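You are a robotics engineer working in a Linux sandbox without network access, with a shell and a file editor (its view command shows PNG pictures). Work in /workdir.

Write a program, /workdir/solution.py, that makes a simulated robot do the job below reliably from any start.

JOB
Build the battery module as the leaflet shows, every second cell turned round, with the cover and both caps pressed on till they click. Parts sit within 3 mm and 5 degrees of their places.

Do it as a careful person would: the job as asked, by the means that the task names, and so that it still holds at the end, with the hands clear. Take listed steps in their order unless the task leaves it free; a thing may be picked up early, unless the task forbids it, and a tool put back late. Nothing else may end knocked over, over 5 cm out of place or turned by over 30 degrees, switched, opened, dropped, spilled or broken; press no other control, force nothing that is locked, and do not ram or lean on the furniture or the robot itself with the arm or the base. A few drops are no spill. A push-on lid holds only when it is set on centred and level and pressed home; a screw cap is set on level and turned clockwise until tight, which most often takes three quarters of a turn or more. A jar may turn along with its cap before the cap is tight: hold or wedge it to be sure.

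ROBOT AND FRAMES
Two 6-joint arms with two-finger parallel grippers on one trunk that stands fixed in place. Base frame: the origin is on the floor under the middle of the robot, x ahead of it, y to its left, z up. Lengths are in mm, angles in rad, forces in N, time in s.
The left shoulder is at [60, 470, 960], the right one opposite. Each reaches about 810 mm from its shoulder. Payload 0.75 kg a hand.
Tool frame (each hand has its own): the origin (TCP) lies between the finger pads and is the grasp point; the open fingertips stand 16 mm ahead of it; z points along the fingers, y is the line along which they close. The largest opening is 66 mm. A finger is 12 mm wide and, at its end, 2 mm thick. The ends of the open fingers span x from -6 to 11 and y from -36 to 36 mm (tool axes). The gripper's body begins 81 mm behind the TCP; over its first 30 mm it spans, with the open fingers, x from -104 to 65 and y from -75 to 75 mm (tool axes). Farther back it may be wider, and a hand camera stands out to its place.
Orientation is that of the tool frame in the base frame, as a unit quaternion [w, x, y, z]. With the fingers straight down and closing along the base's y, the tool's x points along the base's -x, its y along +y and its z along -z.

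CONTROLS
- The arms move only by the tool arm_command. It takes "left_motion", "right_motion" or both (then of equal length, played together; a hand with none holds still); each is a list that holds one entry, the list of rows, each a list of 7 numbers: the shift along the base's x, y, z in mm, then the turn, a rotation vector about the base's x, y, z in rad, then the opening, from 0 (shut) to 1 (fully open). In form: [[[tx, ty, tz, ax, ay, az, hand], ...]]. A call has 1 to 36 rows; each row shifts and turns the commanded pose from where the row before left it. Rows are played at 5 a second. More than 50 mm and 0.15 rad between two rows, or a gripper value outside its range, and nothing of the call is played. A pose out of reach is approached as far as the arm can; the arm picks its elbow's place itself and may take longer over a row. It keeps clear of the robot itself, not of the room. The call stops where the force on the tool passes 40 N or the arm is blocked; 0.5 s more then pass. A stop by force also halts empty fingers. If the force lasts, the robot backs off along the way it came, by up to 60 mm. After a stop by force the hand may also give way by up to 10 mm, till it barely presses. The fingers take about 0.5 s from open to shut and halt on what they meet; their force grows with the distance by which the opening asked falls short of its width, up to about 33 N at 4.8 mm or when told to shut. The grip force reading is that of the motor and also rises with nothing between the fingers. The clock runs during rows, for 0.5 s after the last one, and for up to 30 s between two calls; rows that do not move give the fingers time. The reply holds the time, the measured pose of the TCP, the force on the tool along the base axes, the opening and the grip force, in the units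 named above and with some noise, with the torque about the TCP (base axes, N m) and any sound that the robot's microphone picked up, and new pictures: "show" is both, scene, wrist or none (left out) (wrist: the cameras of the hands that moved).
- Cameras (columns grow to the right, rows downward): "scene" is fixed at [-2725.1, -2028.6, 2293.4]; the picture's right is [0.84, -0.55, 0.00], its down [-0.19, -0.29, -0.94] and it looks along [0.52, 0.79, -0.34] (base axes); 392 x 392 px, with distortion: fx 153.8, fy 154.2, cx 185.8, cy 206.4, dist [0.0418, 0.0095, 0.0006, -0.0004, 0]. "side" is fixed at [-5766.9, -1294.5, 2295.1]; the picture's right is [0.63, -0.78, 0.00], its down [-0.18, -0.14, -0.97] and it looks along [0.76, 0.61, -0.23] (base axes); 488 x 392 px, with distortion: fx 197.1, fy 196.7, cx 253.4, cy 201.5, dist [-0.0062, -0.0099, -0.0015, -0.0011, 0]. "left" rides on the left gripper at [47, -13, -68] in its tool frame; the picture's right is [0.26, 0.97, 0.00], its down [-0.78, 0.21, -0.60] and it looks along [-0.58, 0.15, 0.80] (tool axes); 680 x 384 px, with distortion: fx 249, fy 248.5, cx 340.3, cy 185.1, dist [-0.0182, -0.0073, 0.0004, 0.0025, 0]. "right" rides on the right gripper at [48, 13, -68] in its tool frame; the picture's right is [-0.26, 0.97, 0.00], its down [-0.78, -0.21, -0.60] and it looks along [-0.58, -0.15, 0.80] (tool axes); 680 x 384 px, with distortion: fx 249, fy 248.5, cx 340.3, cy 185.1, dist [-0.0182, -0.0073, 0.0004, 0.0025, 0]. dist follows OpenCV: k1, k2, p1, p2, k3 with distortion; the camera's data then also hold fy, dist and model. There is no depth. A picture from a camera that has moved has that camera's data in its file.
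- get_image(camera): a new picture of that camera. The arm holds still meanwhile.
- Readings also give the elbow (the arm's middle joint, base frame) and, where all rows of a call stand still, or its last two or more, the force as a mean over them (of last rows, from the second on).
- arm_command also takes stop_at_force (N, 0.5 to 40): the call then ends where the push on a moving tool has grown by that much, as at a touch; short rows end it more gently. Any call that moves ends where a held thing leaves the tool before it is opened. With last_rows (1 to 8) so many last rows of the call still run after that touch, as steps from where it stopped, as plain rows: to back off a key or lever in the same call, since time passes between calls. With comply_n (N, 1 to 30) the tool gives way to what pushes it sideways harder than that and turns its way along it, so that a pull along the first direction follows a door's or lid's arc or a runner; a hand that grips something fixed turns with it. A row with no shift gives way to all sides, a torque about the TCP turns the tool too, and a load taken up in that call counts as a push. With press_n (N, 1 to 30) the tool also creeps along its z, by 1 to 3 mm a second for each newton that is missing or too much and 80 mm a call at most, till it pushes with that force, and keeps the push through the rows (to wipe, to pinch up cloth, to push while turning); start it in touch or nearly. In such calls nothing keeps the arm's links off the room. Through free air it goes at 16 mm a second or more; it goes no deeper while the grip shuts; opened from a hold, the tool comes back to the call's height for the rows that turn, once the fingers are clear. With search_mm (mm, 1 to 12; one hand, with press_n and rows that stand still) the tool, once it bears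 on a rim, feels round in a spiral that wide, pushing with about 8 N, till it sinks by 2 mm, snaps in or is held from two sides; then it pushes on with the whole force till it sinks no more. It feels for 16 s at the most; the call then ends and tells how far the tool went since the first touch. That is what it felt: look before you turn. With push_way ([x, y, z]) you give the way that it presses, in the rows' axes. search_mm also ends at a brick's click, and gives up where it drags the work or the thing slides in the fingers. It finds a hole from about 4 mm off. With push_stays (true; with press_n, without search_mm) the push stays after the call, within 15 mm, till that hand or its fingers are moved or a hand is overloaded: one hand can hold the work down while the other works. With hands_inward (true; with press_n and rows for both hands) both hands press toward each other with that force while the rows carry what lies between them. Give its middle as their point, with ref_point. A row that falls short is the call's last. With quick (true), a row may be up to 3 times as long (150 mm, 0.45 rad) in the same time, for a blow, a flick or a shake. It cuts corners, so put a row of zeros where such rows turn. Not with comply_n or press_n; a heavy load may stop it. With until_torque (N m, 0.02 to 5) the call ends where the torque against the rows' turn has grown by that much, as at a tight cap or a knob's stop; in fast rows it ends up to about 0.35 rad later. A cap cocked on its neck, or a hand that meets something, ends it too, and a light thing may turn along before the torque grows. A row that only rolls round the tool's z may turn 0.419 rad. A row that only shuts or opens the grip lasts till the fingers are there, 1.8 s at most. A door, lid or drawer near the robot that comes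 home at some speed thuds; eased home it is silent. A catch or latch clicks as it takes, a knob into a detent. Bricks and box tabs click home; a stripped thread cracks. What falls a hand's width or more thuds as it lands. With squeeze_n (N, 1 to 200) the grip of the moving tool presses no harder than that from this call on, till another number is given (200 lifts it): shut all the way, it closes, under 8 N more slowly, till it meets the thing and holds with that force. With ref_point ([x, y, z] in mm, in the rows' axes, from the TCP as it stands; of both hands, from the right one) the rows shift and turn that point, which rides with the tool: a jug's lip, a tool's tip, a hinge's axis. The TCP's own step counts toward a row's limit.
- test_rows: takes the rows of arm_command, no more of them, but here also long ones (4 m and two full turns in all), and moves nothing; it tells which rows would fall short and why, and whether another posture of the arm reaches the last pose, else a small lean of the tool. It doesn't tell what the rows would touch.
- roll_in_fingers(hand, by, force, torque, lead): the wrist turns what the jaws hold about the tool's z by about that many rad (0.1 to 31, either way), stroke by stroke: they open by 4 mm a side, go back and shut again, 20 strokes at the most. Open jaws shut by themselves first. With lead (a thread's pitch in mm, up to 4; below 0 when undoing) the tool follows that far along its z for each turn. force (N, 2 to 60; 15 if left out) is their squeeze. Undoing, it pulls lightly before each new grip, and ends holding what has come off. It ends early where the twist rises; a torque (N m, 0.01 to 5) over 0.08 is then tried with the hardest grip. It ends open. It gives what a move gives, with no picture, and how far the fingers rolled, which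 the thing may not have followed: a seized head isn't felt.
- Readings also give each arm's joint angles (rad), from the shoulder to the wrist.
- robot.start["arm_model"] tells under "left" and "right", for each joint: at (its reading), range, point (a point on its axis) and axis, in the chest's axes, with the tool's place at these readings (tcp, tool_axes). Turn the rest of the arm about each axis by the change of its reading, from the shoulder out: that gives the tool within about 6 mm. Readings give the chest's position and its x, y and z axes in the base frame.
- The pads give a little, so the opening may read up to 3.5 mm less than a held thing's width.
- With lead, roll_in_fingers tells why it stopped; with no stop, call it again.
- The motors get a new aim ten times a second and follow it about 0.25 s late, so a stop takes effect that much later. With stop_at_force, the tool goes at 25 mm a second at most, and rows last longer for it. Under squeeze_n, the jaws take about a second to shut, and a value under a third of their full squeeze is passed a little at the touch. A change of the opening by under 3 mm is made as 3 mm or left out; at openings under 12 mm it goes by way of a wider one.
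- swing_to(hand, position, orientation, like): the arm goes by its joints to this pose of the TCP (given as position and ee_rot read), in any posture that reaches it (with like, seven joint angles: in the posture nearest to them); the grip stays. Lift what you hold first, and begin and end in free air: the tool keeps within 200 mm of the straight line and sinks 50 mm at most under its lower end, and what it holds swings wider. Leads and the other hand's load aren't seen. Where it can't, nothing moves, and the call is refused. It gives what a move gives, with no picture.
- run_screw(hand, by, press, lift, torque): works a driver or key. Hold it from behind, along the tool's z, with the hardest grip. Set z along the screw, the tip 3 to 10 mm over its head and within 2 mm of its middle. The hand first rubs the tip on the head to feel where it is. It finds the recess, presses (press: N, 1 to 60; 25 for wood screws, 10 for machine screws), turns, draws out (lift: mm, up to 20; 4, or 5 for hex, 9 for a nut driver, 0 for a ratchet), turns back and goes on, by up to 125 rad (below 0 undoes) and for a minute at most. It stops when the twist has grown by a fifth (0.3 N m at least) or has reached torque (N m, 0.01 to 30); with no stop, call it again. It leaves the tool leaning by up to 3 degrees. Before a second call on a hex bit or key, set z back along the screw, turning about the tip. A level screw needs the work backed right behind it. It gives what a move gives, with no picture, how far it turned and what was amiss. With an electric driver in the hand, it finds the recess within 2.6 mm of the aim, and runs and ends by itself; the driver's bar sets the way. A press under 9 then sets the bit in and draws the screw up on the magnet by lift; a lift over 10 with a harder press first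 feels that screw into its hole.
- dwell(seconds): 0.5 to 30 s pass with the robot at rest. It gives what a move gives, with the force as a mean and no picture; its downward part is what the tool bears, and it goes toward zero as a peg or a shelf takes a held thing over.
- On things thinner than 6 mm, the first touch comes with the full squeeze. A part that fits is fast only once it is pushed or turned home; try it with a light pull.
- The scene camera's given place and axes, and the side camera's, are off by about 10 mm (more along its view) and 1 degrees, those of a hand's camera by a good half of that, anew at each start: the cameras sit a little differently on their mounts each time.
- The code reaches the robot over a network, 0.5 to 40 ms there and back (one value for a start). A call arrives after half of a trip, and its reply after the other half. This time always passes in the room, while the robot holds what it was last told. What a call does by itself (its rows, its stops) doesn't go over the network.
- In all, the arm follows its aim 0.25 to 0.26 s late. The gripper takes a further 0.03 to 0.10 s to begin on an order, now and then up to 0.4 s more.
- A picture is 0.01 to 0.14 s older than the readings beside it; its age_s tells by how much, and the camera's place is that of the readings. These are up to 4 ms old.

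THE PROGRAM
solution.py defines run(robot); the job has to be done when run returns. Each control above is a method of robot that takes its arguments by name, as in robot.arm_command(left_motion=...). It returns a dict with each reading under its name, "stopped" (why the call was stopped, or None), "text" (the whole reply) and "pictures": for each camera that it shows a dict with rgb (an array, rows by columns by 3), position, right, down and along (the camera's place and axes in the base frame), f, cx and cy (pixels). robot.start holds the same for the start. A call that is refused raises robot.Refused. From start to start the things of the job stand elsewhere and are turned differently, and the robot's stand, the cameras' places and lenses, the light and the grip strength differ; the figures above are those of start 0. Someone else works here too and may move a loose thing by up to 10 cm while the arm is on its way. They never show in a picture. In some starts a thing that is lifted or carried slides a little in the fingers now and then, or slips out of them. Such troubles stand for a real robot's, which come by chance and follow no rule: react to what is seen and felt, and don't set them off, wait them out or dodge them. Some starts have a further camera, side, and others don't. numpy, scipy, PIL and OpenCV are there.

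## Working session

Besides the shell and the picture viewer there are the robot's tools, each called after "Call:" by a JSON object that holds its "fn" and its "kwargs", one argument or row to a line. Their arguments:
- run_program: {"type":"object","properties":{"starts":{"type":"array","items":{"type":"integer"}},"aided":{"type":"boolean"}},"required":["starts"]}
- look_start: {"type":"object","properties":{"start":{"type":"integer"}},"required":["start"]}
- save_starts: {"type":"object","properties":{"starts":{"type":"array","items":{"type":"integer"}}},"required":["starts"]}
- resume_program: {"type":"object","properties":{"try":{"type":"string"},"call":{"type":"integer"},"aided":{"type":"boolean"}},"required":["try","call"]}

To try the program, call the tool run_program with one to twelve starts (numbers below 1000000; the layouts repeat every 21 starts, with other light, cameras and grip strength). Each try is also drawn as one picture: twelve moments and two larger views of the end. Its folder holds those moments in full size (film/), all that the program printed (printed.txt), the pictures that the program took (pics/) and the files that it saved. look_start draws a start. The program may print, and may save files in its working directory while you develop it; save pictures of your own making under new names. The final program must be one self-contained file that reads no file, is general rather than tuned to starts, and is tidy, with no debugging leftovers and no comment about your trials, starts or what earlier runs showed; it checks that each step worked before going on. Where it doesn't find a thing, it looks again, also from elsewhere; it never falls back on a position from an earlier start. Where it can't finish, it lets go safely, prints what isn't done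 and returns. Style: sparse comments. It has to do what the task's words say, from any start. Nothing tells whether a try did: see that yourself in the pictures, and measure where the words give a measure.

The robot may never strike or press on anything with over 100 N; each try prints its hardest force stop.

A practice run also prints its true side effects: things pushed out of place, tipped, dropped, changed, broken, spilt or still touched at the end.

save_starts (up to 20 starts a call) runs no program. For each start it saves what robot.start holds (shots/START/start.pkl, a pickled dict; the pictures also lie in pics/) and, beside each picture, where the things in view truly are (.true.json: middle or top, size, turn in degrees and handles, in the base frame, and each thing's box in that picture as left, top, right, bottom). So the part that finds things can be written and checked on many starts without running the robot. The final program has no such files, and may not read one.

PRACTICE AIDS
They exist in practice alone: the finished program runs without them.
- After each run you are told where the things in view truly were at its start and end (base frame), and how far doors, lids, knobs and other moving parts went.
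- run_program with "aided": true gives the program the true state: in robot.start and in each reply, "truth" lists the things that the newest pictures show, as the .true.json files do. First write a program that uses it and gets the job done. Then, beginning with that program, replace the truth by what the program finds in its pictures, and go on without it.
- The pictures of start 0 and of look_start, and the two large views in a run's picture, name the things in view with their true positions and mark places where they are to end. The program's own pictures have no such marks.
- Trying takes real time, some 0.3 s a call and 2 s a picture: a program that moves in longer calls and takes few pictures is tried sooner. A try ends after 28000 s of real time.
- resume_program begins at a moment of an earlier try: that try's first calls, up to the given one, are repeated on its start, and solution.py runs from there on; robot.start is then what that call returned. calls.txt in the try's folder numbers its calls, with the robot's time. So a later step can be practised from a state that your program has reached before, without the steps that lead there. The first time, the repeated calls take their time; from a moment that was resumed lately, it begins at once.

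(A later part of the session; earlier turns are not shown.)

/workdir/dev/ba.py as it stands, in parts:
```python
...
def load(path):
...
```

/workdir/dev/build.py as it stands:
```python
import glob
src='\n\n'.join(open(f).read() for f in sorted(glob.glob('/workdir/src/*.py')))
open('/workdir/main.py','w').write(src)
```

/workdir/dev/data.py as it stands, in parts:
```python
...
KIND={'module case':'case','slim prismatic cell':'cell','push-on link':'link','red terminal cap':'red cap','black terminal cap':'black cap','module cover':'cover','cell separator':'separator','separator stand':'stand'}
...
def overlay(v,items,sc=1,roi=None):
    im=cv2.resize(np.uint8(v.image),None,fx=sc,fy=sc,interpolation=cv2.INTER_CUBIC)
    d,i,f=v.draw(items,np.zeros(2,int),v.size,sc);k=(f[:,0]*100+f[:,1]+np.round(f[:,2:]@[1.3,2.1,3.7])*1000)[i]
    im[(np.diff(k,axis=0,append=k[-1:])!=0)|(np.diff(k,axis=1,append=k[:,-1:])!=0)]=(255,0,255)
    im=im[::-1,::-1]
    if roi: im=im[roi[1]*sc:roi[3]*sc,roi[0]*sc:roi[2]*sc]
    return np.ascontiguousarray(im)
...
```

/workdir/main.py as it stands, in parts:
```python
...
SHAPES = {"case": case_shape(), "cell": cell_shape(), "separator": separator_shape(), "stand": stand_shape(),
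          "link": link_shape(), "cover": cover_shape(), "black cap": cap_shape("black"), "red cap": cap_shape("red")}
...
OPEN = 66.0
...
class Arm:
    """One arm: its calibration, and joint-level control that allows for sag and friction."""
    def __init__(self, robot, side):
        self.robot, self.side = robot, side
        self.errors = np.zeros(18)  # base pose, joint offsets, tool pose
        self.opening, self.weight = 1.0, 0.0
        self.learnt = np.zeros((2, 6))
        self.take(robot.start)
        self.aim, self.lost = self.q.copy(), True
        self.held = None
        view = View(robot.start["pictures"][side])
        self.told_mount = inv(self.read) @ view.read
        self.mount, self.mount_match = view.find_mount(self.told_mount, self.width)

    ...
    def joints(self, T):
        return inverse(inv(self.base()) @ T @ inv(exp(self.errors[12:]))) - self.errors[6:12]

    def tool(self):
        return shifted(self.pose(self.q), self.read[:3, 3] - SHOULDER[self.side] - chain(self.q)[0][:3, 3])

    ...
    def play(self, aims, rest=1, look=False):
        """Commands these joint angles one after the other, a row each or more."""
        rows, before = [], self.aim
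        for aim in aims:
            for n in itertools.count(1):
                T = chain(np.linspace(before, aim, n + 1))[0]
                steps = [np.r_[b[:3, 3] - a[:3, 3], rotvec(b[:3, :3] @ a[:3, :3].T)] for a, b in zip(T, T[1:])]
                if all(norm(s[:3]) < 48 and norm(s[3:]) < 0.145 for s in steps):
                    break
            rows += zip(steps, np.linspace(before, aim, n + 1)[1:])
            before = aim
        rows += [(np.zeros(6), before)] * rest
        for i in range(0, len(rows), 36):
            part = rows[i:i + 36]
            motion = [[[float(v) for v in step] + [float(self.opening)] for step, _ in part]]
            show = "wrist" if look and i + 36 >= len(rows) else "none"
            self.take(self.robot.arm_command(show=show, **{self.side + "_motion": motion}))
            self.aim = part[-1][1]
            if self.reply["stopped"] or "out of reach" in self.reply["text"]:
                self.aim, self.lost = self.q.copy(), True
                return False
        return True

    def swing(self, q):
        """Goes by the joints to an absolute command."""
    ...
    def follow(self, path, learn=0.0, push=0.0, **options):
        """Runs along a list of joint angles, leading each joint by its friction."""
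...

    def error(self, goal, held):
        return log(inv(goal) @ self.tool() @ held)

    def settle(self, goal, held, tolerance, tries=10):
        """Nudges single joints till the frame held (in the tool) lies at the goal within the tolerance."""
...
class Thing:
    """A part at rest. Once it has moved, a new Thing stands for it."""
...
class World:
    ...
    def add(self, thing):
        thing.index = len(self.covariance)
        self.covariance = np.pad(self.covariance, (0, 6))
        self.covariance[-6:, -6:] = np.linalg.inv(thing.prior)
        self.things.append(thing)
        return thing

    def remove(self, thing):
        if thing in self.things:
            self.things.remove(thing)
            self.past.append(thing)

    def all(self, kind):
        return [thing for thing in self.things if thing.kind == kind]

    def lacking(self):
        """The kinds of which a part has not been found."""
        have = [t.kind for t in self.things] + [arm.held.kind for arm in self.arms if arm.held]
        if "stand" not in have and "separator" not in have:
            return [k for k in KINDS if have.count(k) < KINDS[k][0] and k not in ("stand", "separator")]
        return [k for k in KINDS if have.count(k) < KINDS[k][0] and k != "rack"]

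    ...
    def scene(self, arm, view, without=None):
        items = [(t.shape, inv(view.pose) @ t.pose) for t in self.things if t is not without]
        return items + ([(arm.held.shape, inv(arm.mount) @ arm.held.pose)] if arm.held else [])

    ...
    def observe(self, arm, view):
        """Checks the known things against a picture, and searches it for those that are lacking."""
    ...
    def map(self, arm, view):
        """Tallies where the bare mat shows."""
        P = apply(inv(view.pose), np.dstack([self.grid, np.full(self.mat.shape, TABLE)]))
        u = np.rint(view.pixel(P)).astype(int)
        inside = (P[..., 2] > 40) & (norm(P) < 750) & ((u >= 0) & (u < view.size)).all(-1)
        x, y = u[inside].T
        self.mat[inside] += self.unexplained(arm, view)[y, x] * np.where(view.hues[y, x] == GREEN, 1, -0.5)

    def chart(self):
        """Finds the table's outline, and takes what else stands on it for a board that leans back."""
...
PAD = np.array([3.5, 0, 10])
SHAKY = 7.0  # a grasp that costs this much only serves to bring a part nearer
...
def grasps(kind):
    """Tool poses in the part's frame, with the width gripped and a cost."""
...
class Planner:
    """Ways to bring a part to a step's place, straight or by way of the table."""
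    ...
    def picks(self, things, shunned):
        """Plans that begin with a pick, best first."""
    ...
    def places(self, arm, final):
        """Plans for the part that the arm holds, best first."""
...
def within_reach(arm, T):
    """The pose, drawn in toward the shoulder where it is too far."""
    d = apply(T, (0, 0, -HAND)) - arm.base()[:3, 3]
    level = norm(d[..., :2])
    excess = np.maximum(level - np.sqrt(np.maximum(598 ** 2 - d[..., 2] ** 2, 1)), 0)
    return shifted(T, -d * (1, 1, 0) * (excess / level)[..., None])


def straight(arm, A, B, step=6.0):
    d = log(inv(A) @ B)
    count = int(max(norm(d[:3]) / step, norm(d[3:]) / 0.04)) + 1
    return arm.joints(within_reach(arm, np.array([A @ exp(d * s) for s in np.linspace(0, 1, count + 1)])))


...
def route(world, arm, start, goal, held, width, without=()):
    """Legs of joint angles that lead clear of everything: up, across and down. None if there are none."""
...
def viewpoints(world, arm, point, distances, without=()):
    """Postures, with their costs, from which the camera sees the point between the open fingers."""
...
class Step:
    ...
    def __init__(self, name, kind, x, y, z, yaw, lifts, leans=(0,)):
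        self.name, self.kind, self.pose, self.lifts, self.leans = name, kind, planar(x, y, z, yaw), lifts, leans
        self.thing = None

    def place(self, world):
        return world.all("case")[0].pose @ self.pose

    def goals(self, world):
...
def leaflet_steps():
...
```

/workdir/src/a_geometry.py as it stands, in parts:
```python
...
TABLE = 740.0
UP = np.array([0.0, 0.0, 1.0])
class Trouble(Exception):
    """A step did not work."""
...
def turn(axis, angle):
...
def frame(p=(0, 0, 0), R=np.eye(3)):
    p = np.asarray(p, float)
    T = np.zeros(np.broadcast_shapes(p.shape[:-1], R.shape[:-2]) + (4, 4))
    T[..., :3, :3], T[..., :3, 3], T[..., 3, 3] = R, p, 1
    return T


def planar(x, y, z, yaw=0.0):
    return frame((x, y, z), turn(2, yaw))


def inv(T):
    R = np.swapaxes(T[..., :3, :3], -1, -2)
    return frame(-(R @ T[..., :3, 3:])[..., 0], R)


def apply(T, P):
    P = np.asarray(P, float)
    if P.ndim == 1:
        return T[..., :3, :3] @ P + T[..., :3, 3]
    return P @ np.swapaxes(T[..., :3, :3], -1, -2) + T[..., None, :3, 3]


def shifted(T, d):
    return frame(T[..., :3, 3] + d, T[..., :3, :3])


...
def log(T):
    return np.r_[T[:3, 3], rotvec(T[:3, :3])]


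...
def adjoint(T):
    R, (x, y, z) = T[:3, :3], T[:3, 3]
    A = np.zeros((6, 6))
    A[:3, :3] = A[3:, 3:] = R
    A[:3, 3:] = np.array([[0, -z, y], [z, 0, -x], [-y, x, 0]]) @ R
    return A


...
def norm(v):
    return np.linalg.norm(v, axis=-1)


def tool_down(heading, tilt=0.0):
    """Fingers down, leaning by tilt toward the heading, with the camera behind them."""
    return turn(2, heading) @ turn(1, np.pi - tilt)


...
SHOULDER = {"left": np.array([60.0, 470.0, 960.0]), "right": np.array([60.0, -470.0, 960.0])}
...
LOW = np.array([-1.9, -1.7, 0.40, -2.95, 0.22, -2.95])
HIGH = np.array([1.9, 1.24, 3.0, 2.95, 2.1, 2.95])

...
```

```bash
cd /workdir && sed -i 's/1.9, 1.24, 3.0/1.9, 1.215, 3.0/' src/a_geometry.py
python3 - <<'E'
p='/workdir/src/e_arm.py';s=open(p).read()
s=s.replace('''        self.held = None
''','''        self.held, self.heard = None, ""
''')
s=s.replace('''            self.aim = part[-1][1]
''','''            self.aim = part[-1][1]
            self.heard += self.reply["text"]
''')
s=s.replace('''    def error(self, goal, held):''','''    def glide(self, legs, speed=40.0, **options):
        """Runs along legs of joint angles, easing into and out of each; speed is in mm a row."""
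        path = []
        for leg in legs:
            steps = np.maximum(norm(np.diff(self.pose(leg)[:, :3, 3], axis=0)), 330 * np.abs(np.diff(leg, axis=0)).max(1))
            s = np.r_[0, np.cumsum(steps)]
            if s[-1] > 0.5:
                u = np.linspace(0, 1, int(1.4 * s[-1] / speed) + 3)[1:]
                u = s[-1] * (0.4 * u + 0.3 - 0.3 * np.cos(np.pi * u))
                path += list(np.transpose([np.interp(u, s, q) for q in leg.T]))
        return self.follow(path or [self.q], **options)

    def grip(self, width, rows=4, look=False):
        self.opening = np.clip(width / OPEN, 0, 1)
        return self.play([], rows, look)

    def error(self, goal, held):''')
open(p,'w').write(s)
E
cat > src/i_job.py <<'E'
# ---------------------------------------------------------------- the job

# Where the left hand surveys the table from: x, y, z, heading and tilt in degrees. The right hand mirrors it.
SURVEY = [(270, 560, 1040, 0, -15), (290, 330, 1040, -5, -20), (290, 110, 1030, -15, -10), (440, 90, 1000, -40, 0),
          (470, 250, 1010, 20, -10), (500, 480, 1020, -10, -10), (420, 330, 1020, -100, -20)]
PARKED = (310, 500, 1030, 0, 0)
SLIP = np.diag([3, 0.6, 3, 0.025, 0.1, 0.025]) ** 2


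class Held:
    """A part between the fingers, with its pose in the tool frame."""

    def __init__(self, kind, pose, width, firm):
        self.kind, self.shape, self.pose, self.width, self.firm = kind, SHAPES[kind], pose, width, firm


def posture(arm, x, y, z, heading, tilt):
    s = np.sign(SHOULDER[arm.side][1])
    return arm.joints(frame((x, s * y, z), tool_down(np.radians(s * heading), np.radians(tilt))))


class Job:
    def __init__(self, robot):
        self.arms = [Arm(robot, side) for side in SHOULDER]
        self.world, self.steps = World(self.arms), leaflet_steps()
        self.misses, self.planner = [], None

    # ------------------------------------------------------------ moving and looking

    def travel(self, arm, q, look=False, without=()):
        for other in self.arms:
            if other is not arm and norm(other.tool()[:3, 3] - other.pose(posture(other, *PARKED))[:3, 3]) > 60:
                self.park(other)
        self.move(arm, q, look, without)

    def move(self, arm, q, look=False, without=()):
        legs = route(self.world, arm, arm.q, q, arm.held, arm.width, without)
        if legs is None:
            raise Trouble("no clear way")
        speed = 28 if arm.held else 42
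        if arm.lost:
            arm.glide(legs[:1], speed)
            arm.swing(legs[1][0])
            legs = legs[1:]
        if not arm.glide(legs, speed, learn=0.3, rest=2, look=look):
            raise Trouble(arm.reply["stopped"] or "out of reach")

    def park(self, arm):
        self.move(arm, posture(arm, *PARKED))

    def shift(self, arm, T, speed=12, **options):
        return arm.glide([straight(arm, arm.tool(), T)], speed, **options)

    def see(self, arm):
        view = arm.view()
        self.world.observe(arm, view)
        return view

    def survey(self):
        for arm in self.arms:
            arm.swing(posture(arm, *PARKED))
        for arm in self.arms:
            for spot in SURVEY + [PARKED]:
                arm.glide([np.linspace(arm.q, posture(arm, *spot), 20)], learn=0.3, rest=2, look=spot != PARKED)
                if spot != PARKED:
                    self.see(arm)
        self.world.chart()

    def look_at(self, point, distances, arms, earlier=(), without=()):
        """Takes a picture of the point from a new side, and tells from where."""
        options = [(cost + sum(4 * max(1 - norm(eye - e) / 130, 0) for e in earlier) + 0.5 * (arm is not arms[0]), arm, q, eye)
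                   for arm in arms for cost, q, eye in viewpoints(self.world, arm, point, distances, without)]
        for _, arm, q, eye in sorted(options, key=lambda o: o[0])[:8]:
            if route(self.world, arm, arm.q, q, None, OPEN) is not None:
                self.travel(arm, q)
                arm.grip(OPEN, 3, look=True)
                return arm, self.see(arm), eye
        raise Trouble("no view")

    # ------------------------------------------------------------ picking

    def shunned(self, arm, thing):
        G = grasps(thing.kind)
        costs = np.zeros(len(G.cost))
        for a, T in self.misses:
            costs += 2.5 * (a is arm) * (np.abs((thing.pose @ G.pose - T) * (100, 100, 100, 1)).max((1, 2)) < 25)
        return costs

    def fetch(self, step):
        things = [thing for thing in self.world.all(step.kind) if thing.loose]
        if not things:
            raise Trouble(f"no {step.kind} found")
        self.planner = Planner(self.world, step)
        for plan in self.planner.picks(things, self.shunned)[:12]:
            arm, G = plan.arm, grasps(step.kind)
            pose, width = G.pose[plan.grasp], G.width[plan.grasp]
            T = plan.thing.pose @ planar(0, 0, 0, plan.tweak.skew) @ pose
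            hover = arm.joints(within_reach(arm, shifted(T, 35 * UP)))
            if route(self.world, arm, arm.q, hover, None, OPEN) is not None:
                dbg("pick", step.name, arm.side, plan.thing.pose[:3, 3], "cost %.1f" % plan.cost, plan.tweak, plan.final, "tilt %.0f" % np.degrees(np.arccos(-pose[2, 2])), width)  # DBG
                return self.pick(plan, Held(step.kind, inv(pose), width, G.cost[plan.grasp] < SHAKY), hover)
        raise Trouble(f"no way to pick the {step.kind}")

    def pick(self, plan, held, hover):
        arm, thing = plan.arm, plan.thing
        before = thing.pose
        self.travel(arm, hover)
        arm.grip(OPEN, 3, look=True)
        self.see(arm)
        if thing not in self.world.things or norm((thing.pose - before)[:3, 3]) > 12:
            return
        pose = thing.pose @ planar(0, 0, 0, plan.tweak.skew)
        T = pose @ inv(held.pose)
        self.misses.append((arm, T))
        if thing.last_seen != self.world.looks:
            raise Trouble(f"the {thing.kind} does not show clearly")
        pad = frame(apply(T, PAD), pose[:3, :3])
        arm.grip(held.width + 2 * plan.tweak.spare, 2)
        self.shift(arm, shifted(T, 18 * UP), learn=0.3)
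        arm.settle(shifted(pad, 18 * UP), inv(T) @ pad, (2.5, 2.5, 3, 0.03, 0.03, 0.03), 3)
        self.shift(arm, T, 8)
        arm.settle(pad, inv(T) @ pad, (1.5, 1.5, 1.2, 0.03, 0.03, 0.03), 5)
        dbg("at pick", arm.error(pad, inv(T) @ pad))  # DBG
        arm.grip(0, 6)
        dbg("width", arm.width, arm.error(pad, inv(T) @ pad))  # DBG
        if not held.width - 4.5 < arm.width < held.width + 9 or arm.width < 0.4:
            raise Trouble(f"missed the {thing.kind}")
        held.pose = inv(arm.tool()) @ pose
        held.pose[1, 3] -= apply(held.pose @ inv(pose), pad[:3, 3])[1]
        self.world.remove(thing)
        arm.held, arm.weight = held, WEIGHT.get(thing.kind, 0.0)
        self.shift(arm, shifted(arm.tool(), 40 * UP), 10, rest=2, look=True)
        self.check_grip(arm)
        self.misses.pop()

    def check_grip(self, arm):
        """Measures how the part sits in the fingers."""
        view, held = arm.view(), arm.held
        view.pose = arm.pose(view.q) @ arm.mount
        others, A = self.world.scene(arm, view)[:-1], adjoint(inv(frame(-PAD) @ held.pose))
        expected, best = inv(arm.mount) @ held.pose, None
        for angle in (0, 0.25, -0.25, 0.5, -0.5):
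            start = inv(arm.mount) @ frame(PAD, turn(1, angle)) @ frame(-PAD) @ held.pose
            fit = view.fit(held.shape, start, A @ SLIP @ A.T, others, (24, 12, 6, 3, 3))
            if fit and (best is None or fit.match > best.match):
                best = fit
            if best and best.match > 0.75:
                break
        dbg("grip", best and (best.match, best.hits, log(inv(expected) @ best.pose)))  # DBG
        snap(view, [(held.shape, best.pose if best else expected)] + others, "grip")  # DBG
        if best is None or best.match < 0.45:
            raise Trouble(f"the {held.kind} does not show in the fingers")
        held.pose = arm.mount @ best.pose
        return view

    # ------------------------------------------------------------ placing

    def unload(self, arm, step):
        held = arm.held
        for plan in itertools.islice(self.planner.places(arm, held.firm), 8):
            height = step.gates[0] + 14 if plan.final else 15
            above = arm.joints(within_reach(arm, shifted(plan.goal, height * UP) @ inv(held.pose)))
            if route(self.world, arm, arm.q, above, held, arm.width) is not None:
                dbg("place", step.name, plan.goal[:3, 3], "cost %.1f" % plan.cost, plan.lift, plan.final)  # DBG
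                self.travel(arm, above, look=True)
                checkpoint(self, "above")  # DBG
                return self.insert(arm, step, plan) if plan.final else self.set_down(arm, plan.goal)
        raise Trouble(f"no way to place the {held.kind}")

    def set_down(self, arm, place):
        held = arm.held
        self.check_grip(arm)
        self.shift(arm, shifted(place, 5 * UP) @ inv(held.pose), 8, learn=0.3)
        arm.settle(shifted(place, 5 * UP), held.pose, (6, 6, 3, 0.02, 0.02, 0.08), 4)
        self.shift(arm, shifted(arm.tool(), (TABLE - 2 - (arm.tool() @ held.pose)[2, 3]) * UP), 4)
        T = arm.tool() @ held.pose
        dbg("set down", log(inv(place) @ T))  # DBG
        self.release(arm, 8)
        self.world.add(Thing(held.kind, planar(*T[:2, 3], TABLE, np.arctan2(T[1, 0], T[0, 0])), (3, 3, 0.1, 0.001, 0.001, 0.05)))
        self.shift(arm, shifted(arm.tool(), 35 * UP))

    def release(self, arm, spare):
        arm.grip(arm.held.width + 2 * spare, 4)
        arm.held, arm.weight = None, 0.0

    def insert(self, arm, step, plan):
        held, own = arm.held, inv(step.place(self.world)) @ plan.goal
        self.check_grip(arm)
        self.see(arm)
        goal = step.place(self.world) @ own
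        for gate in [g for g in step.gates if g > plan.lift]:
            for offset in PECKS:
                aim = goal @ frame(np.r_[offset * step.tolerance[:2], 0])
                self.shift(arm, shifted(aim, (gate + 4) * UP) @ inv(held.pose), 8)
                ok = arm.settle(shifted(aim, (gate + 3) * UP), held.pose, step.tolerance)
                dbg("gate", gate, ok, arm.error(goal, held.pose))  # DBG
                depth = max(gate - 7, plan.lift - 2)
                self.shift(arm, shifted(arm.tool(), (depth - arm.error(goal, held.pose)[2]) * UP), 4)
                dbg("  ->", depth, arm.error(goal, held.pose), arm.force)  # DBG
                if arm.error(goal, held.pose)[2] < gate - 2:
                    break
                self.shift(arm, shifted(arm.tool(), 7 * UP), 4, rest=2, look=True)
                self.check_grip(arm)
            else:
                raise Trouble(f"the {held.kind} does not go in")
        self.shift(arm, shifted(goal, plan.lift * UP) @ inv(held.pose), 6, look=True)
        dbg("end", arm.error(goal, held.pose), arm.force)  # DBG
        self.check_grip(arm)
        checkpoint(self, "down")  # DBG
        self.release(arm, 3)
        step.thing = self.world.add(Thing(held.kind, goal, (1.5, 1.5, 4, 0.03, 0.03, 0.03), loose=False))
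        self.shift(arm, shifted(arm.tool(), 45 * UP))
        arm.grip(OPEN, 3, look=True)
        view = self.see(arm)
        snap(view, self.world.scene(arm, view), "placed")  # DBG
        dbg("placed", step.thing.last_seen == self.world.looks, log(inv(step.place(self.world) @ own) @ step.thing.pose))  # DBG

    def achieve(self, step):
        for _ in range(6):
            checkpoint(self, step.name)  # DBG
            carrier = next((arm for arm in self.arms if arm.held), None)
            if carrier:
                self.unload(carrier, step)
            elif step.thing is None:
                self.fetch(step)
            else:
                return
        raise Trouble(step.name)


PECKS = np.array([(0, 0), (0, 0), (0, 2), (0, -2), (2, 0), (-2, 0), (0, 4), (0, -4)])
WEIGHT = {"cell": 2.0}
E
python3 - <<'E'
p='/workdir/src/h_steps.py';s=open(p).read()
s=s.replace('''        self.thing = None
''','''        self.thing = None
        self.gates = {"cell": (112, 98, 59, 21), "separator": (76,), "link": (12,), "cover": (12,)}.get(kind, (6,))
        self.tolerance = np.array({"cell": (1.2, 0.7, 2.5, 0.015, 0.02, 0.012), "separator": (1.2, 0.5, 2, 0.015, 0.02, 0.01)}.get(
            kind, (0.8, 0.8, 2, 0.03, 0.03, 0.015)))
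''')
open(p,'w').write(s)
E
cat > dev/shim.py <<'E'
"""dev harness: logs calls, pickles checkpoints, saves overlays"""
import sys,pickle,time,os,re,glob,traceback,copy
os.environ.setdefault('OPENBLAS_NUM_THREADS','1')
sys.path.insert(0,'/workdir');sys.path.insert(0,'/workdir/dev')
import main
from main import *
from data import overlay,tpose,KIND
from PIL import Image
cv2.setNumThreads(1)
np.set_printoptions(precision=2,suppress=True,linewidth=220)
class Spy:
    def __init__(s,robot,n=0):
        s.r=robot;s.start=robot.start;s.n=n;s.Refused=robot.Refused;s.last=robot.start;s.truth={}
    def __getattr__(s,k):
        f=getattr(s.r,k)
        def g(**kw):
            s.n+=1;r=f(**kw)
            if 'clock' in r: s.last=r
            t=r.get('text','')
            odd=[l for l in t.split('\n') if not re.match(r'(clock|left_|right_|chest|head|pictures|truth|$)',l)]
            if odd or r.get('stopped'): dbg('  #',k,r.get('stopped'),' | '.join(odd)[:300])
            if 'truth' in r and r.get('pictures'): s.newest=r['truth']
            return r
        return g
S=None;LOG=None
def fmt(x):
    if isinstance(x,np.ndarray) and x.shape==(6,): return '[%.1f %.1f %.1f | %.1f %.1f %.1f]'%(*x[:3],*np.degrees(x[3:]))
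    if isinstance(x,np.ndarray): return '('+' '.join('%.1f'%v for v in x.ravel())+')'
    if isinstance(x,float): return '%.2f'%x
    if isinstance(x,tuple): return ' '.join(map(fmt,x))
    return str(x)
def dbg(*a):
    LOG.write(f"{S.n} "+' '.join(map(fmt,a))+'\n');LOG.flush()
def snap(view,items,tag):
    if os.environ.get('NOSNAP'): return
    os.makedirs('ov',exist_ok=True)
    Image.fromarray(np.hstack([np.uint8(view.image)[::-1,::-1],overlay(view,items)])).save(f'ov/{S.n:04d}_{tag}.jpg',quality=88)
def checkpoint(job,tag):
    keep=[(a,a.robot) for a in job.arms]
    for a in job.arms: a.robot=None
    os.makedirs('ck',exist_ok=True)
    pickle.dump((S.n,job),open(f"ck/{S.n:04d}_{S.last['clock']:.1f}.pkl",'wb'))
    for a,r in keep: a.robot=r
    dbg('==',tag,'t=%.0f cpu=%.0f'%(S.last['clock'],time.process_time()))
main.dbg,main.snap,main.checkpoint=dbg,snap,checkpoint
def begin(robot):
    global S,LOG
    LOG=open('log.txt','w');S=Spy(robot)
    if robot.start['clock']>1:
        st=os.getcwd().split('_start')[-1].split('_')[0]
        c=sorted(glob.glob(f"/workdir/runs/*_start{st}/ck/*_{robot.start['clock']:.1f}.pkl"))
        assert c,('no checkpoint',robot.start['clock'])
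        S.n,job=pickle.load(open(c[0],'rb'))
        for a in job.arms:
            a.robot=S
        fresh={s.name:s for s in leaflet_steps()}
        for s in job.steps: s.__dict__.update({**fresh[s.name].__dict__,**{k:v for k,v in s.__dict__.items() if k in KEEP}})
        for t in job.world.things: t.shape=SHAPES[t.kind]
        return job,S,True
    return Job(S),S,False
KEEP=('thing','clicked','done')
E
cat > solution.py <<'E'
import sys
sys.path.insert(0,'/workdir/dev')
from shim import *
def run(robot):
    job,S,resumed=begin(robot)
    try:
        if not resumed: job.survey()
        dbg('lacking',job.world.lacking(),[b[0][:3,3] for b in job.world.boards])
        for step in job.steps[:7]: job.achieve(step)
    except Exception: dbg(traceback.format_exc());print(traceback.format_exc()[-300:])
E
python3 dev/build.py && python3 -c "
import sys;sys.path.insert(0,'dev');import shim"
```

```text
(no output)
```

Call:
{"fn": "run_program", "kwargs": {
  "starts": [4,8],
  "aided": true
}}

```text
start 4: the program ran to its end; ended at 186 s after 96 calls; force stops 18, the hardest at 40 N; side effects: none; picture: runs/011_start4/film.png
truly, at the start (base frame, mm): slim prismatic cell middle [349.0, -73.0, 795.0], turned 22.0 degrees; slim prismatic cell middle [560.0, 134.0, 795.0], turned -2.0 degrees; slim prismatic cell middle [362.0, 105.0, 795.0], turned 27.0 degrees; slim prismatic cell middle [480.0, 248.0, 795.0], turned -3.0 degrees; cell separator middle [448.0, -280.0, 792.0], turned -83.0 degrees; push-on link middle [742.0, -471.0, 748.0], turned 155.0 degrees; cell separator middle [455.0, -339.0, 792.0], turned -83.0 degrees; push-on link middle [411.0, -167.0, 748.0], turned 173.0 degrees; cell separator middle [463.0, -399.0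, 792.0], turned -83.0 degrees; push-on link middle [664.0, -485.0, 748.0], turned -168.0 degrees; module cover middle [644.0, -346.0, 765.0], turned 101.0 degrees; black terminal cap middle [416.0, 285.0, 751.0], turned 76.0 degrees; red terminal cap middle [470.0, 380.0, 751.0], turned 176.0 degrees; module case middle [505.0, -100.0, 798.0], turned -90.0 degrees; separator stand middle [455.0, -339.0, 755.0], turned -83.0 degrees
truly, at the end (base frame, mm): slim prismatic cell middle [505.0, -51.0, 809.0], turned -90.0 degrees; slim prismatic cell middle [560.0, 134.0, 795.0], turned -2.0 degrees; slim prismatic cell middle [362.0, 105.0, 795.0], turned 27.0 degrees; slim prismatic cell middle [480.0, 248.0, 795.0], turned -3.0 degrees; cell separator middle [448.0, -280.0, 792.0], turned -83.0 degrees; push-on link middle [411.0, -167.0, 748.0], turned 173.0 degrees; push-on link middle [664.0, -485.0, 748.0], turned -168.0 degrees; module cover middle [644.0, -346.0, 765.0], turned 101.0 degrees; black terminal cap middle [416.0, 285.0, 751.0], turned 76.0 degrees; red terminal cap middle [470.0, 380.0, 751.0], turned 176.0 degrees; module case middle [505.0, -101.0, 798.0], turned -90.0 degrees
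(pose), width, G.cost[plan.grasp] < SHAKY), hover)
           ~~~~~~~~~^^^^^^^^^^^^^^^^^^^^^^^^^^^^^^^^^^^^^^^^^^^^^^^^^^^^^^^^^^^^^^^^^^^^^^^^^^^^
  File "/workdir/main.py", line 1406, in pick
    raise Trouble(f"the {thing.kind} does not show clearly")
main.Trouble: the cell does not show clearly

start 8: the program ran to its end; ended at 159 s after 86 calls; force stops 21, the hardest at 48 N; side effects: pm cell4 is still touched; picture: runs/011_start8/film.png
truly, at the start (base frame, mm): slim prismatic cell middle [412.0, -11.0, 795.0], turned -15.0 degrees; slim prismatic cell middle [575.0, 108.0, 795.0], turned 70.0 degrees; slim prismatic cell middle [629.0, 236.0, 795.0], turned -98.0 degrees; slim prismatic cell middle [627.0, 345.0, 795.0], turned -74.0 degrees; cell separator middle [570.0, -245.0, 792.0], turned -96.0 degrees; push-on link middle [322.0, -140.0, 748.0], turned -84.0 degrees; cell separator middle [564.0, -305.0, 792.0], turned -96.0 degrees; push-on link middle [534.0, -512.0, 748.0], turned -28.0 degrees; cell separator middle [557.0, -365.0, 792.0], turned -96.0 degrees; push-on link middle [378.0, -391.0, 748.0], turned -12.0 degrees; module cover middle [709.0, -492.0, 765.0], turned 171.0 degrees; black terminal cap middle [440.0, 466.0, 751.0], turned 141.0 degrees; red terminal cap middle [401.0, 245.0, 751.0], turned 134.0 degrees; module case middle [505.0, -50.0, 798.0], turned -90.0 degrees; separator stand middle [564.0, -305.0, 755.0], turned -96.0 degrees
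truly, at the end (base frame, mm): slim prismatic cell middle [412.0, -11.0, 795.0], turned -15.0 degrees; slim prismatic cell middle [575.0, 108.0, 795.0], turned 70.0 degrees; slim prismatic cell middle [629.0, 236.0, 795.0], turned -98.0 degrees; slim prismatic cell middle [500.0, -11.0, 848.0], turned -93.0 degrees; cell separator middle [570.0, -245.0, 792.0], turned -96.0 degrees; push-on link middle [322.0, -140.0, 748.0], turned -84.0 degrees; cell separator middle [564.0, -305.0, 792.0], turned -96.0 degrees; push-on link middle [534.0, -512.0, 748.0], turned -28.0 degrees; cell separator middle [557.0, -365.0, 792.0], turned -96.0 degrees; push-on link middle [378.0, -391.0, 748.0], turned -12.0 degrees; module cover middle [709.0, -492.0, 765.0], turned 171.0 degrees; red terminal cap middle [401.0, 245.0, 751.0], turned 134.0 degrees; module case middle [505.0, -51.0, 798.0], turned -90.0 degrees; separator stand middle [564.0, -305.0, 755.0], turned -96.0 degrees; leaflet middle [839.0, -92.0, 873.0], turned -85.0 degrees
  ~~~~~~~~~~~^^^^^^^^^^^^^^^^^
  File "/workdir/main.py", line 1493, in insert
    self.check_grip(arm)
    ~~~~~~~~~~~~~~~^^^^^
  File "/workdir/main.py", line 1442, in check_grip
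    raise Trouble(f"the {held.kind} does not show in the fingers")
main.Trouble: the cell does not show in the fingers
```

```bash
cd /workdir && cut -c1-260 runs/011_start4/log.txt | head -90; cut -c1-260 runs/011_start8/log.txt | head -50; ls runs/011_start4/ov
```

```text
3   # arm_command None left joints allow a turn about the tool's z of: [2.618, -3.316]
4   # arm_command None left joints allow a turn about the tool's z of: [3.316, -2.618]
5   # arm_command None left joints allow a turn about the tool's z of: [3.665, -2.269]
6   # arm_command None left joints allow a turn about the tool's z of: [3.142, -2.967]
7   # arm_command None left joints allow a turn about the tool's z of: [3.84, -2.094]
8   # arm_command None left joints allow a turn about the tool's z of: [2.793, -3.142]
9   # arm_command None left joints allow a turn about the tool's z of: [1.745, -4.189]
10   # arm_command None left joints allow a turn about the tool's z of: [2.793, -3.142]
11   # arm_command None right joints allow a turn about the tool's z of: [3.316, -2.618]
12   # arm_command None right joints allow a turn about the tool's z of: [2.618, -3.316]
13   # arm_command None right joints allow a turn about the tool's z of: [2.269, -3.665]
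14   # arm_command None right joints allow a turn about the tool's z of: [2.967, -2.967]
15   # arm_command None right joints allow a turn about the tool's z of: [2.269, -3.665]
16   # arm_command None right joints allow a turn about the tool's z of: [3.142, -2.793]
17   # arm_command None right joints allow a turn about the tool's z of: [4.189, -1.745]
18   # arm_command None right joints allow a turn about the tool's z of: [3.142, -2.793]
18 lacking [] [array([730. ,  -2.5, 740. ])]
18 == cell 1 t=61 cpu=6
18 pick cell 1 right (349.8 -71.7 740.0) cost 1.1 0 0 8 True tilt 20 28.00
19   # arm_command None right joints allow a turn about the tool's z of: [4.363, -1.571]
20   # arm_command None right joints allow a turn about the tool's z of: [4.363, -1.571]
21   # arm_command None right joints allow a turn about the tool's z of: [4.363, -1.571]
22   # arm_command None right joints allow a turn about the tool's z of: [4.363, -1.571]
23   # arm_command None right joints allow a turn about the tool's z of: [4.363, -1.571]
23 at pick [-0.6 -0.6 -0.4 | -0.2 -0.0 -0.0]
24   # arm_command None right joints allow a turn about the tool's z of: [4.363, -1.571]
24 width 27.60 [-0.8 -0.4 -0.6 | -0.1 0.0 0.1]
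25   # arm_command None right joints allow a turn about the tool's z of: [4.363, -1.571]
25 grip 0.72 392 [1.7 0.1 0.1 | 0.2 -0.8 0.5]
25 == cell 1 t=78 cpu=8
25 place cell 1 (506.0 -49.3 750.0) cost 1.1 17.50 True
26   # arm_command None right joints allow a turn about the tool's z of: [2.443, -3.491]
27   # arm_command None right joints allow a turn about the tool's z of: [2.269, -3.84]
27 == above t=89 cpu=9
27 grip 0.62 338 [-0.1 -0.2 -0.0 | -0.1 0.1 0.0]
28   # arm_command None right joints allow a turn about the tool's z of: [2.269, -3.84]
29   # arm_command None right joints allow a turn about the tool's z of: [2.269, -3.84]
30   # arm_command None right joints allow a turn about the tool's z of: [2.269, -3.84]
31   # arm_command None right joints allow a turn about the tool's z of: [2.269, -3.84]
32   # arm_command None right joints allow a turn about the tool's z of: [2.269, -3.84]
33   # arm_command None right joints allow a turn about the tool's z of: [2.269, -3.84]
34   # arm_command None right joints allow a turn about the tool's z of: [2.269, -3.84]
35   # arm_command None right joints allow a turn about the tool's z of: [2.269, -3.84]
36   # arm_command None right joints allow a turn about the tool's z of: [2.269, -3.84]
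37   # arm_command None right joints allow a turn about the tool's z of: [2.269, -3.84]
38   # arm_command None right joints allow a turn about the tool's z of: [2.269, -3.84]
38 gate 112 True [-0.8 -0.7 116.5 | 0.3 -0.2 -0.1]
39   # arm_command None right joints allow a turn about the tool's z of: [2.094, -3.84]
39   -> 105 [0.2 -0.1 108.7 | 0.4 -0.7 -0.2] (23.9 27.7 -1.1)
40   # arm_command None right joints allow a turn about the tool's z of: [2.269, -3.84]
41   # arm_command None right joints allow a turn about the tool's z of: [2.269, -3.84]
42   # arm_command None right joints allow a turn about the tool's z of: [2.269, -3.84]
43   # arm_command None right joints allow a turn about the tool's z of: [2.269, -3.84]
44   # arm_command None right joints allow a turn about the tool's z of: [2.269, -3.84]
45   # arm_command None right joints allow a turn about the tool's z of: [2.269, -3.84]
46   # arm_command None right joints allow a turn about the tool's z of: [2.269, -3.84]
47   # arm_command None right joints allow a turn about the tool's z of: [2.094, -3.84]
48   # arm_command stopped in row 2 (right hand): the force on the tool passed its limit at 40 N (the readings are from after the stop); the commanded pose is now the measured one right joints allow a turn about the tool's z of: [2.094, -3.84] | stops so far: 
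48 gate 98 False [-1.2 -0.4 97.8 | -0.1 0.4 -0.2]
49   # arm_command None right joints allow a turn about the tool's z of: [2.094, -3.84] | stops so far: 1, the hardest at 40 N
49   -> 91 [7.5 8.3 120.6 | 2.2 -2.1 0.2] (24.0 29.2 0.4)
50   # arm_command None right joints allow a turn about the tool's z of: [2.269, -3.84] | stops so far: 1, the hardest at 40 N
50 grip 0.65 347 [-0.9 0.7 0.3 | 0.3 0.3 -0.3]
51   # arm_command None right joints allow a turn about the tool's z of: [2.269, -3.84] | stops so far: 1, the hardest at 40 N
52   # arm_command None right joints allow a turn about the tool's z of: [2.094, -3.84] | stops so far: 1, the hardest at 40 N
53   # arm_command None right joints allow a turn about the tool's z of: [2.094, -3.84] | stops so far: 1, the hardest at 40 N
54   # arm_command None right joints allow a turn about the tool's z of: [2.094, -3.84] | stops so far: 1, the hardest at 40 N
54 gate 98 True [0.6 -0.3 102.7 | -0.2 -0.4 -0.3]
55   # arm_command stopped in row 4 (right hand): the force on the tool passed its limit at 40 N (the readings are from after the stop); the commanded pose is now the measured one right joints allow a turn about the tool's z of: [2.094, -3.84] | stops so far: 
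55   -> 91 [1.1 0.6 99.4 | 0.0 -0.4 -0.1] (5.2 6.0 0.4)
56   # arm_command None right joints allow a turn about the tool's z of: [2.269, -3.84] | stops so far: 2, the hardest at 40 N
56 grip 0.63 350 [2.1 -0.5 -0.8 | -0.2 -0.7 0.5]
57   # arm_command None right joints allow a turn about the tool's z of: [2.094, -3.84] | stops so far: 2, the hardest at 40 N
58   # arm_command None right joints allow a turn about the tool's z of: [2.269, -3.84] | stops so far: 2, the hardest at 40 N
59   # arm_command None right joints allow a turn about the tool's z of: [2.094, -3.84] | stops so far: 2, the hardest at 40 N
59 gate 98 True [-1.0 1.2 99.8 | -0.5 0.0 -0.2]
60   # arm_command None right joints allow a turn about the tool's z of: [2.094, -3.84] | stops so far: 2, the hardest at 40 N
60   -> 91 [2.2 2.0 103.1 | -0.3 -0.8 -0.4] (15.3 17.3 -7.2)
61   # arm_command stopped in row 5 (right hand): the force on the tool passed its limit at 40 N (the readings are from after the stop); the commanded pose is now the measured one right joints allow a turn about the tool's z of: [2.269, -3.84] | stops so far: 
61 grip 0.64 339 [-2.4 0.4 0.8 | 0.1 1.0 -0.4]
62   # arm_command stopped in row 3 (right hand): the force on the tool passed its limit at 40 N (the readings are from after the stop); the commanded pose is now the measured one right joints allow a turn about the tool's z of: [2.269, -3.84] | stops so far: 
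63   # arm_command None right joints allow a turn about the tool's z of: [2.269, -3.84] | stops so far: 4, the hardest at 40 N
64   # arm_command None right joints allow a turn about the tool's z of: [2.269, -3.84] | stops so far: 4, the hardest at 40 N
65   # arm_command None right joints allow a turn about the tool's z of: [2.269, -3.84] | stops so far: 4, the hardest at 40 N
66   # arm_command None right joints allow a turn about the tool's z of: [2.269, -3.84] | stops so far: 4, the hardest at 40 N
67   # arm_command stopped in row 2 (right hand): the force on the tool passed its limit at 40 N (the readings are from after the stop); the commanded pose is now the measured one right joints allow a turn about the tool's z of: [2.269, -3.84] | stops so far: 
67 gate 98 False [-2.6 0.5 106.0 | -0.5 1.1 0.2]
68   # arm_command stopped in row 3 (right hand): the force on the tool passed its limit at 40 N (the readings are from after the stop); the commanded pose is now the measured one right joints allow a turn about the tool's z of: [2.269, -3.84] | stops so far: 
68   -> 91 [-6.5 -2.3 91.2 | -1.4 2.1 0.3] (5.4 6.7 -0.6)
69   # arm_command stopped in row 5 (right hand): the force on the tool passed its limit at 40 N (the readings are from after the stop); the commanded pose is now the measured one right joints allow a turn about the tool's z of: [2.269, -3.84] | stops so far: 
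3   # arm_command None left joints allow a turn about the tool's z of: [2.618, -3.316]
4   # arm_command None left joints allow a turn about the tool's z of: [3.316, -2.618]
5   # arm_command None left joints allow a turn about the tool's z of: [3.665, -2.269]
6   # arm_command None left joints allow a turn about the tool's z of: [3.142, -2.967]
7   # arm_command None left joints allow a turn about the tool's z of: [3.84, -2.269]
8   # arm_command None left joints allow a turn about the tool's z of: [2.793, -3.142]
9   # arm_command None left joints allow a turn about the tool's z of: [1.745, -4.189]
10   # arm_command None left joints allow a turn about the tool's z of: [2.967, -3.142]
11   # arm_command None right joints allow a turn about the tool's z of: [3.316, -2.618]
12   # arm_command None right joints allow a turn about the tool's z of: [2.618, -3.316]
13   # arm_command None right joints allow a turn about the tool's z of: [2.269, -3.665]
14   # arm_command None right joints allow a turn about the tool's z of: [2.967, -3.142]
15   # arm_command None right joints allow a turn about the tool's z of: [2.094, -3.84]
16   # arm_command None right joints allow a turn about the tool's z of: [3.142, -2.793]
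17   # arm_command None right joints allow a turn about the tool's z of: [4.189, -1.745]
18   # arm_command None right joints allow a turn about the tool's z of: [3.142, -2.793]
18 lacking [] [array([ 748.22, -100.  ,  740.  ])]
18 == cell 1 t=61 cpu=6
18 pick cell 1 left (633.6 338.0 740.0) cost 1.6 0 0 8 True tilt 35 28.00
19   # arm_command None left joints allow a turn about the tool's z of: [0.873, -5.061]
20   # arm_command None left joints allow a turn about the tool's z of: [0.873, -5.061]
21   # arm_command None left joints allow a turn about the tool's z of: [0.873, -5.061]
22   # arm_command None left joints allow a turn about the tool's z of: [0.873, -5.061]
23   # arm_command None left joints allow a turn about the tool's z of: [1.047, -5.061]
24   # arm_command None left joints allow a turn about the tool's z of: [1.047, -5.061]
24 at pick [0.4 0.7 -0.6 | -0.3 -0.2 0.1]
25   # arm_command None left joints allow a turn about the tool's z of: [1.047, -5.061]
25 width 27.70 [0.3 -0.2 -0.7 | -0.2 -0.1 -0.3]
26   # arm_command None left joints allow a turn about the tool's z of: [0.873, -5.061]
26 grip 0.86 371 [-1.1 -1.2 0.3 | -0.8 0.1 -0.4]
26 == cell 1 t=81 cpu=8
26 place cell 1 (507.6 -6.9 750.0) cost 1.2 17.50 True
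27   # arm_command None left joints allow a turn about the tool's z of: [0.873, -5.236]
27 == above t=88 cpu=8
27 grip 0.83 359 [-0.2 -0.2 -0.0 | -0.1 0.1 -0.1]
28   # arm_command None left joints allow a turn about the tool's z of: [0.873, -5.061]
29   # arm_command None left joints allow a turn about the tool's z of: [0.873, -5.061]
30   # arm_command None left joints allow a turn about the tool's z of: [0.873, -5.061]
30 gate 112 True [0.1 0.3 113.3 | 0.2 -0.3 0.3]
31   # arm_command None left joints allow a turn about the tool's z of: [0.873, -5.061]
31   -> 105 [1.0 -0.6 106.0 | -0.0 -0.4 0.4] (19.8 -28.3 -1.6)
32   # arm_command stopped in row 4 (left hand): the force on the tool passed its limit at 40 N (the readings are from after the stop); the commanded pose is now the measured one left joints allow a turn about the tool's z of: [0.873, -5.061] | stops so far: 1
33   # arm_command None left joints allow a turn about the tool's z of: [0.873, -5.061] | stops so far: 1, the hardest at 40 N
34   # arm_command None left joints allow a turn about the tool's z of: [0.873, -5.061] | stops so far: 1, the hardest at 40 N
35   # arm_command None left joints allow a turn about the tool's z of: [0.873, -5.061] | stops so far: 1, the hardest at 40 N
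35 gate 98 True [-1.0 -0.1 99.8 | 0.0 0.3 0.1]
36   # arm_command stopped in row 6 (left hand): the force on the tool passed its limit at 40 N (the readings are from after the stop); the commanded pose is now the measured one left joints allow a turn about the tool's z of: [0.873, -5.061] | stops so far: 2
36   -> 91 [2.3 -3.5 105.5 | -0.7 -0.5 0.4] (-5.8 8.8 -5.6)
37   # arm_command None left joints allow a turn about the tool's z of: [0.873, -5.061] | stops so far: 2, the hardest at 40 N
37 grip 0.82 361 [-0.1 0.2 0.1 | 0.1 0.1 -0.0]
0025_grip.jpg
0027_grip.jpg
0050_grip.jpg
0056_grip.jpg
0061_grip.jpg
0077_grip.jpg
0082_grip.jpg
0089_grip.jpg
0092_placed.jpg
```

```bash
cd /workdir
python3 - <<'E'
p='/workdir/dev/shim.py';s=open(p).read()
s=s.replace("(clock|left_|right_|chest|head|pictures|truth|$)","(clock|left|right|chest|head|pictures|truth|stops so far|$)")
s=s.replace("dbg('  #',k,r.get('stopped'),' | '.join(odd)[:300])","dbg('  #',k,(r.get('stopped') or '')[:90],' | '.join(odd)[:300])")
open(p,'w').write(s)
E
cat > solution.py <<'E'
import sys
sys.path.insert(0,'/workdir/dev')
from shim import *
def run(robot):
    job,S,resumed=begin(robot);D=[]
    for a in job.arms: a.swing(posture(a,*PARKED))
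    for a in job.arms:
      s=np.sign(SHOULDER[a.side][1])
      def Q(q2,pitch):
          u=(q2-BEND)/2;q1=pitch-u-BEND;return np.array([s*.3,q1,q2,0,np.pi-.5-q1-q2,0])
      def go(q,tag):
          if a.lost: 
              try: a.swing(a.q)
              except Exception as e: dbg('swing',e)
          ok=a.glide([np.linspace(a.q,q,8)],20,rest=2)
          D.append((a.side,tag,ok,a.q.copy(),a.aim.copy(),a.force.copy(),np.array(a.reply[a.side+'_torque']),a.reply['stopped']))
      for pitch in (1.15,1.4):
        go(Q(1.5,pitch),'start')
        L=[1.3,1.1,1.0,.9,.8,.72,.65,.58,.5,.42]
        for q2 in L: go(Q(q2,pitch),'out')
        for q2 in L[::-1][1:]: go(Q(q2,pitch),'in')
      for q2 in (1.0,.7,.5):
        for pitch,t in ((1.2,'x'),(1.26,'down'),(1.2,'up')): go(Q(q2,pitch),t)
      go(posture(a,*PARKED),'x')
    pickle.dump(D,open('D.pkl','wb'))
E
```

```text
(no output)
```

Call:
{"fn": "run_program", "kwargs": {
  "starts": [2,7,14]
}}

```text
start 2: the program ran to its end; ended at 202 s after 104 calls; force stops 0; side effects: none; picture: runs/012_start2/film.png
truly, at the start (base frame, mm): slim prismatic cell middle [291.0, -44.0, 795.0], turned -170.0 degrees; slim prismatic cell middle [414.0, 171.0, 795.0], turned 43.0 degrees; slim prismatic cell middle [615.0, 115.0, 795.0], turned -75.0 degrees; slim prismatic cell middle [495.0, 346.0, 795.0], turned 4.0 degrees; cell separator middle [399.0, -161.0, 792.0], turned -77.0 degrees; push-on link middle [591.0, -476.0, 748.0], turned 100.0 degrees; cell separator middle [412.0, -219.0, 792.0], turned -77.0 degrees; push-on link middle [314.0, -385.0, 748.0], turned -85.0 degrees; cell separator middle [425.0, -278.0, 792.0], turned -77.0 degrees; push-on link middle [380.0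, -383.0, 748.0], turned -127.0 degrees; module cover middle [580.0, -231.0, 765.0], turned -55.0 degrees; black terminal cap middle [468.0, 482.0, 751.0], turned -20.0 degrees; red terminal cap middle [676.0, 283.0, 751.0], turned -38.0 degrees; module case middle [455.0, 0.0, 798.0], turned -90.0 degrees; separator stand middle [412.0, -219.0, 755.0], turned -77.0 degrees
truly, at the end (base frame, mm): slim prismatic cell middle [291.0, -44.0, 795.0], turned -170.0 degrees; slim prismatic cell middle [414.0, 171.0, 795.0], turned 43.0 degrees; slim prismatic cell middle [615.0, 115.0, 795.0], turned -75.0 degrees; slim prismatic cell middle [495.0, 346.0, 795.0], turned 4.0 degrees; cell separator middle [399.0, -161.0, 792.0], turned -77.0 degrees; push-on link middle [591.0, -476.0, 748.0], turned 100.0 degrees; cell separator middle [412.0, -219.0, 792.0], turned -77.0 degrees; push-on link middle [314.0, -385.0, 748.0], turned -85.0 degrees; cell separator middle [425.0, -278.0, 792.0], turned -77.0 degrees; push-on link middle [380.0, -383.0, 748.0], turned -127.0 degrees; module cover middle [580.0, -231.0, 765.0], turned -55.0 degrees; black terminal cap middle [468.0, 482.0, 751.0], turned -20.0 degrees; red terminal cap middle [676.0, 283.0, 751.0], turned -38.0 degrees; separator stand middle [412.0, -219.0, 755.0], turned -77.0 degrees

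start 7: the program ran to its end; ended at 203 s after 104 calls; force stops 0; side effects: none; picture: runs/012_start7/film.png
truly, at the start (base frame, mm): slim prismatic cell middle [607.0, -170.0, 795.0], turned 125.0 degrees; slim prismatic cell middle [475.0, -2.0, 795.0], turned -68.0 degrees; slim prismatic cell middle [532.0, 97.0, 795.0], turned -163.0 degrees; slim prismatic cell middle [358.0, 110.0, 795.0], turned -114.0 degrees; cell separator middle [431.0, -389.0, 792.0], turned -111.0 degrees; push-on link middle [272.0, -323.0, 748.0], turned 166.0 degrees; cell separator middle [409.0, -445.0, 792.0], turned -111.0 degrees; push-on link middle [302.0, -240.0, 748.0], turned -130.0 degrees; cell separator middle [388.0, -501.0, 792.0], turned -111.0 degrees; push-on link middle [557.0, -314.0, 748.0], turned -24.0 degrees; module cover middle [582.0, -525.0, 765.0], turned -50.0 degrees; black terminal cap middle [389.0, 268.0, 751.0], turned -88.0 degrees; separator stand middle [409.0, -445.0, 755.0], turned -111.0 degrees; module case middle [455.0, -200.0, 798.0], turned -90.0 degrees
truly, at the end (base frame, mm): slim prismatic cell middle [607.0, -170.0, 795.0], turned 125.0 degrees; slim prismatic cell middle [475.0, -2.0, 795.0], turned -68.0 degrees; slim prismatic cell middle [532.0, 97.0, 795.0], turned -163.0 degrees; slim prismatic cell middle [358.0, 110.0, 795.0], turned -114.0 degrees; cell separator middle [431.0, -389.0, 792.0], turned -111.0 degrees; push-on link middle [272.0, -323.0, 748.0], turned 166.0 degrees; cell separator middle [409.0, -445.0, 792.0], turned -111.0 degrees; push-on link middle [302.0, -240.0, 748.0], turned -130.0 degrees; cell separator middle [388.0, -501.0, 792.0], turned -111.0 degrees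; module cover middle [582.0, -525.0, 765.0], turned -50.0 degrees; black terminal cap middle [389.0, 268.0, 751.0], turned -88.0 degrees; separator stand middle [409.0, -445.0, 755.0], turned -111.0 degrees; module case middle [455.0, -200.0, 798.0], turned -90.0 degrees

start 14: the program ran to its end; ended at 203 s after 104 calls; force stops 0; side effects: none; picture: runs/012_start14/film.png
truly, at the start (base frame, mm): slim prismatic cell middle [385.0, -376.0, 795.0], turned 180.0 degrees; slim prismatic cell middle [494.0, -77.0, 795.0], turned -61.0 degrees; slim prismatic cell middle [614.0, -24.0, 795.0], turned 128.0 degrees; slim prismatic cell middle [326.0, 152.0, 795.0], turned -27.0 degrees; cell separator middle [563.0, -433.0, 792.0], turned -110.0 degrees; push-on link middle [295.0, -413.0, 748.0], turned -38.0 degrees; cell separator middle [542.0, -489.0, 792.0], turned -110.0 degrees; push-on link middle [670.0, -511.0, 748.0], turned 56.0 degrees; module cover middle [313.0, -664.0, 765.0], turned -169.0 degrees; black terminal cap middle [527.0, 280.0, 751.0], turned 159.0 degrees; module case middle [505.0, -250.0, 798.0], turned -90.0 degrees; separator stand middle [542.0, -489.0, 755.0], turned -110.0 degrees
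truly, at the end (base frame, mm): slim prismatic cell middle [385.0, -376.0, 795.0], turned 180.0 degrees; slim prismatic cell middle [494.0, -77.0, 795.0], turned -61.0 degrees; slim prismatic cell middle [614.0, -24.0, 795.0], turned 128.0 degrees; slim prismatic cell middle [326.0, 152.0, 795.0], turned -27.0 degrees; cell separator middle [563.0, -433.0, 792.0], turned -110.0 degrees; push-on link middle [295.0, -413.0, 748.0], turned -38.0 degrees; cell separator middle [542.0, -489.0, 792.0], turned -110.0 degrees; push-on link middle [588.0, -668.0, 748.0], turned 95.0 degrees; cell separator middle [522.0, -545.0, 792.0], turned -110.0 degrees; push-on link middle [670.0, -511.0, 748.0], turned 56.0 degrees; module cover middle [313.0, -664.0, 765.0], turned -169.0 degrees; separator stand middle [542.0, -489.0, 755.0], turned -110.0 degrees; module case middle [505.0, -250.0, 798.0], turned -90.0 degrees
```

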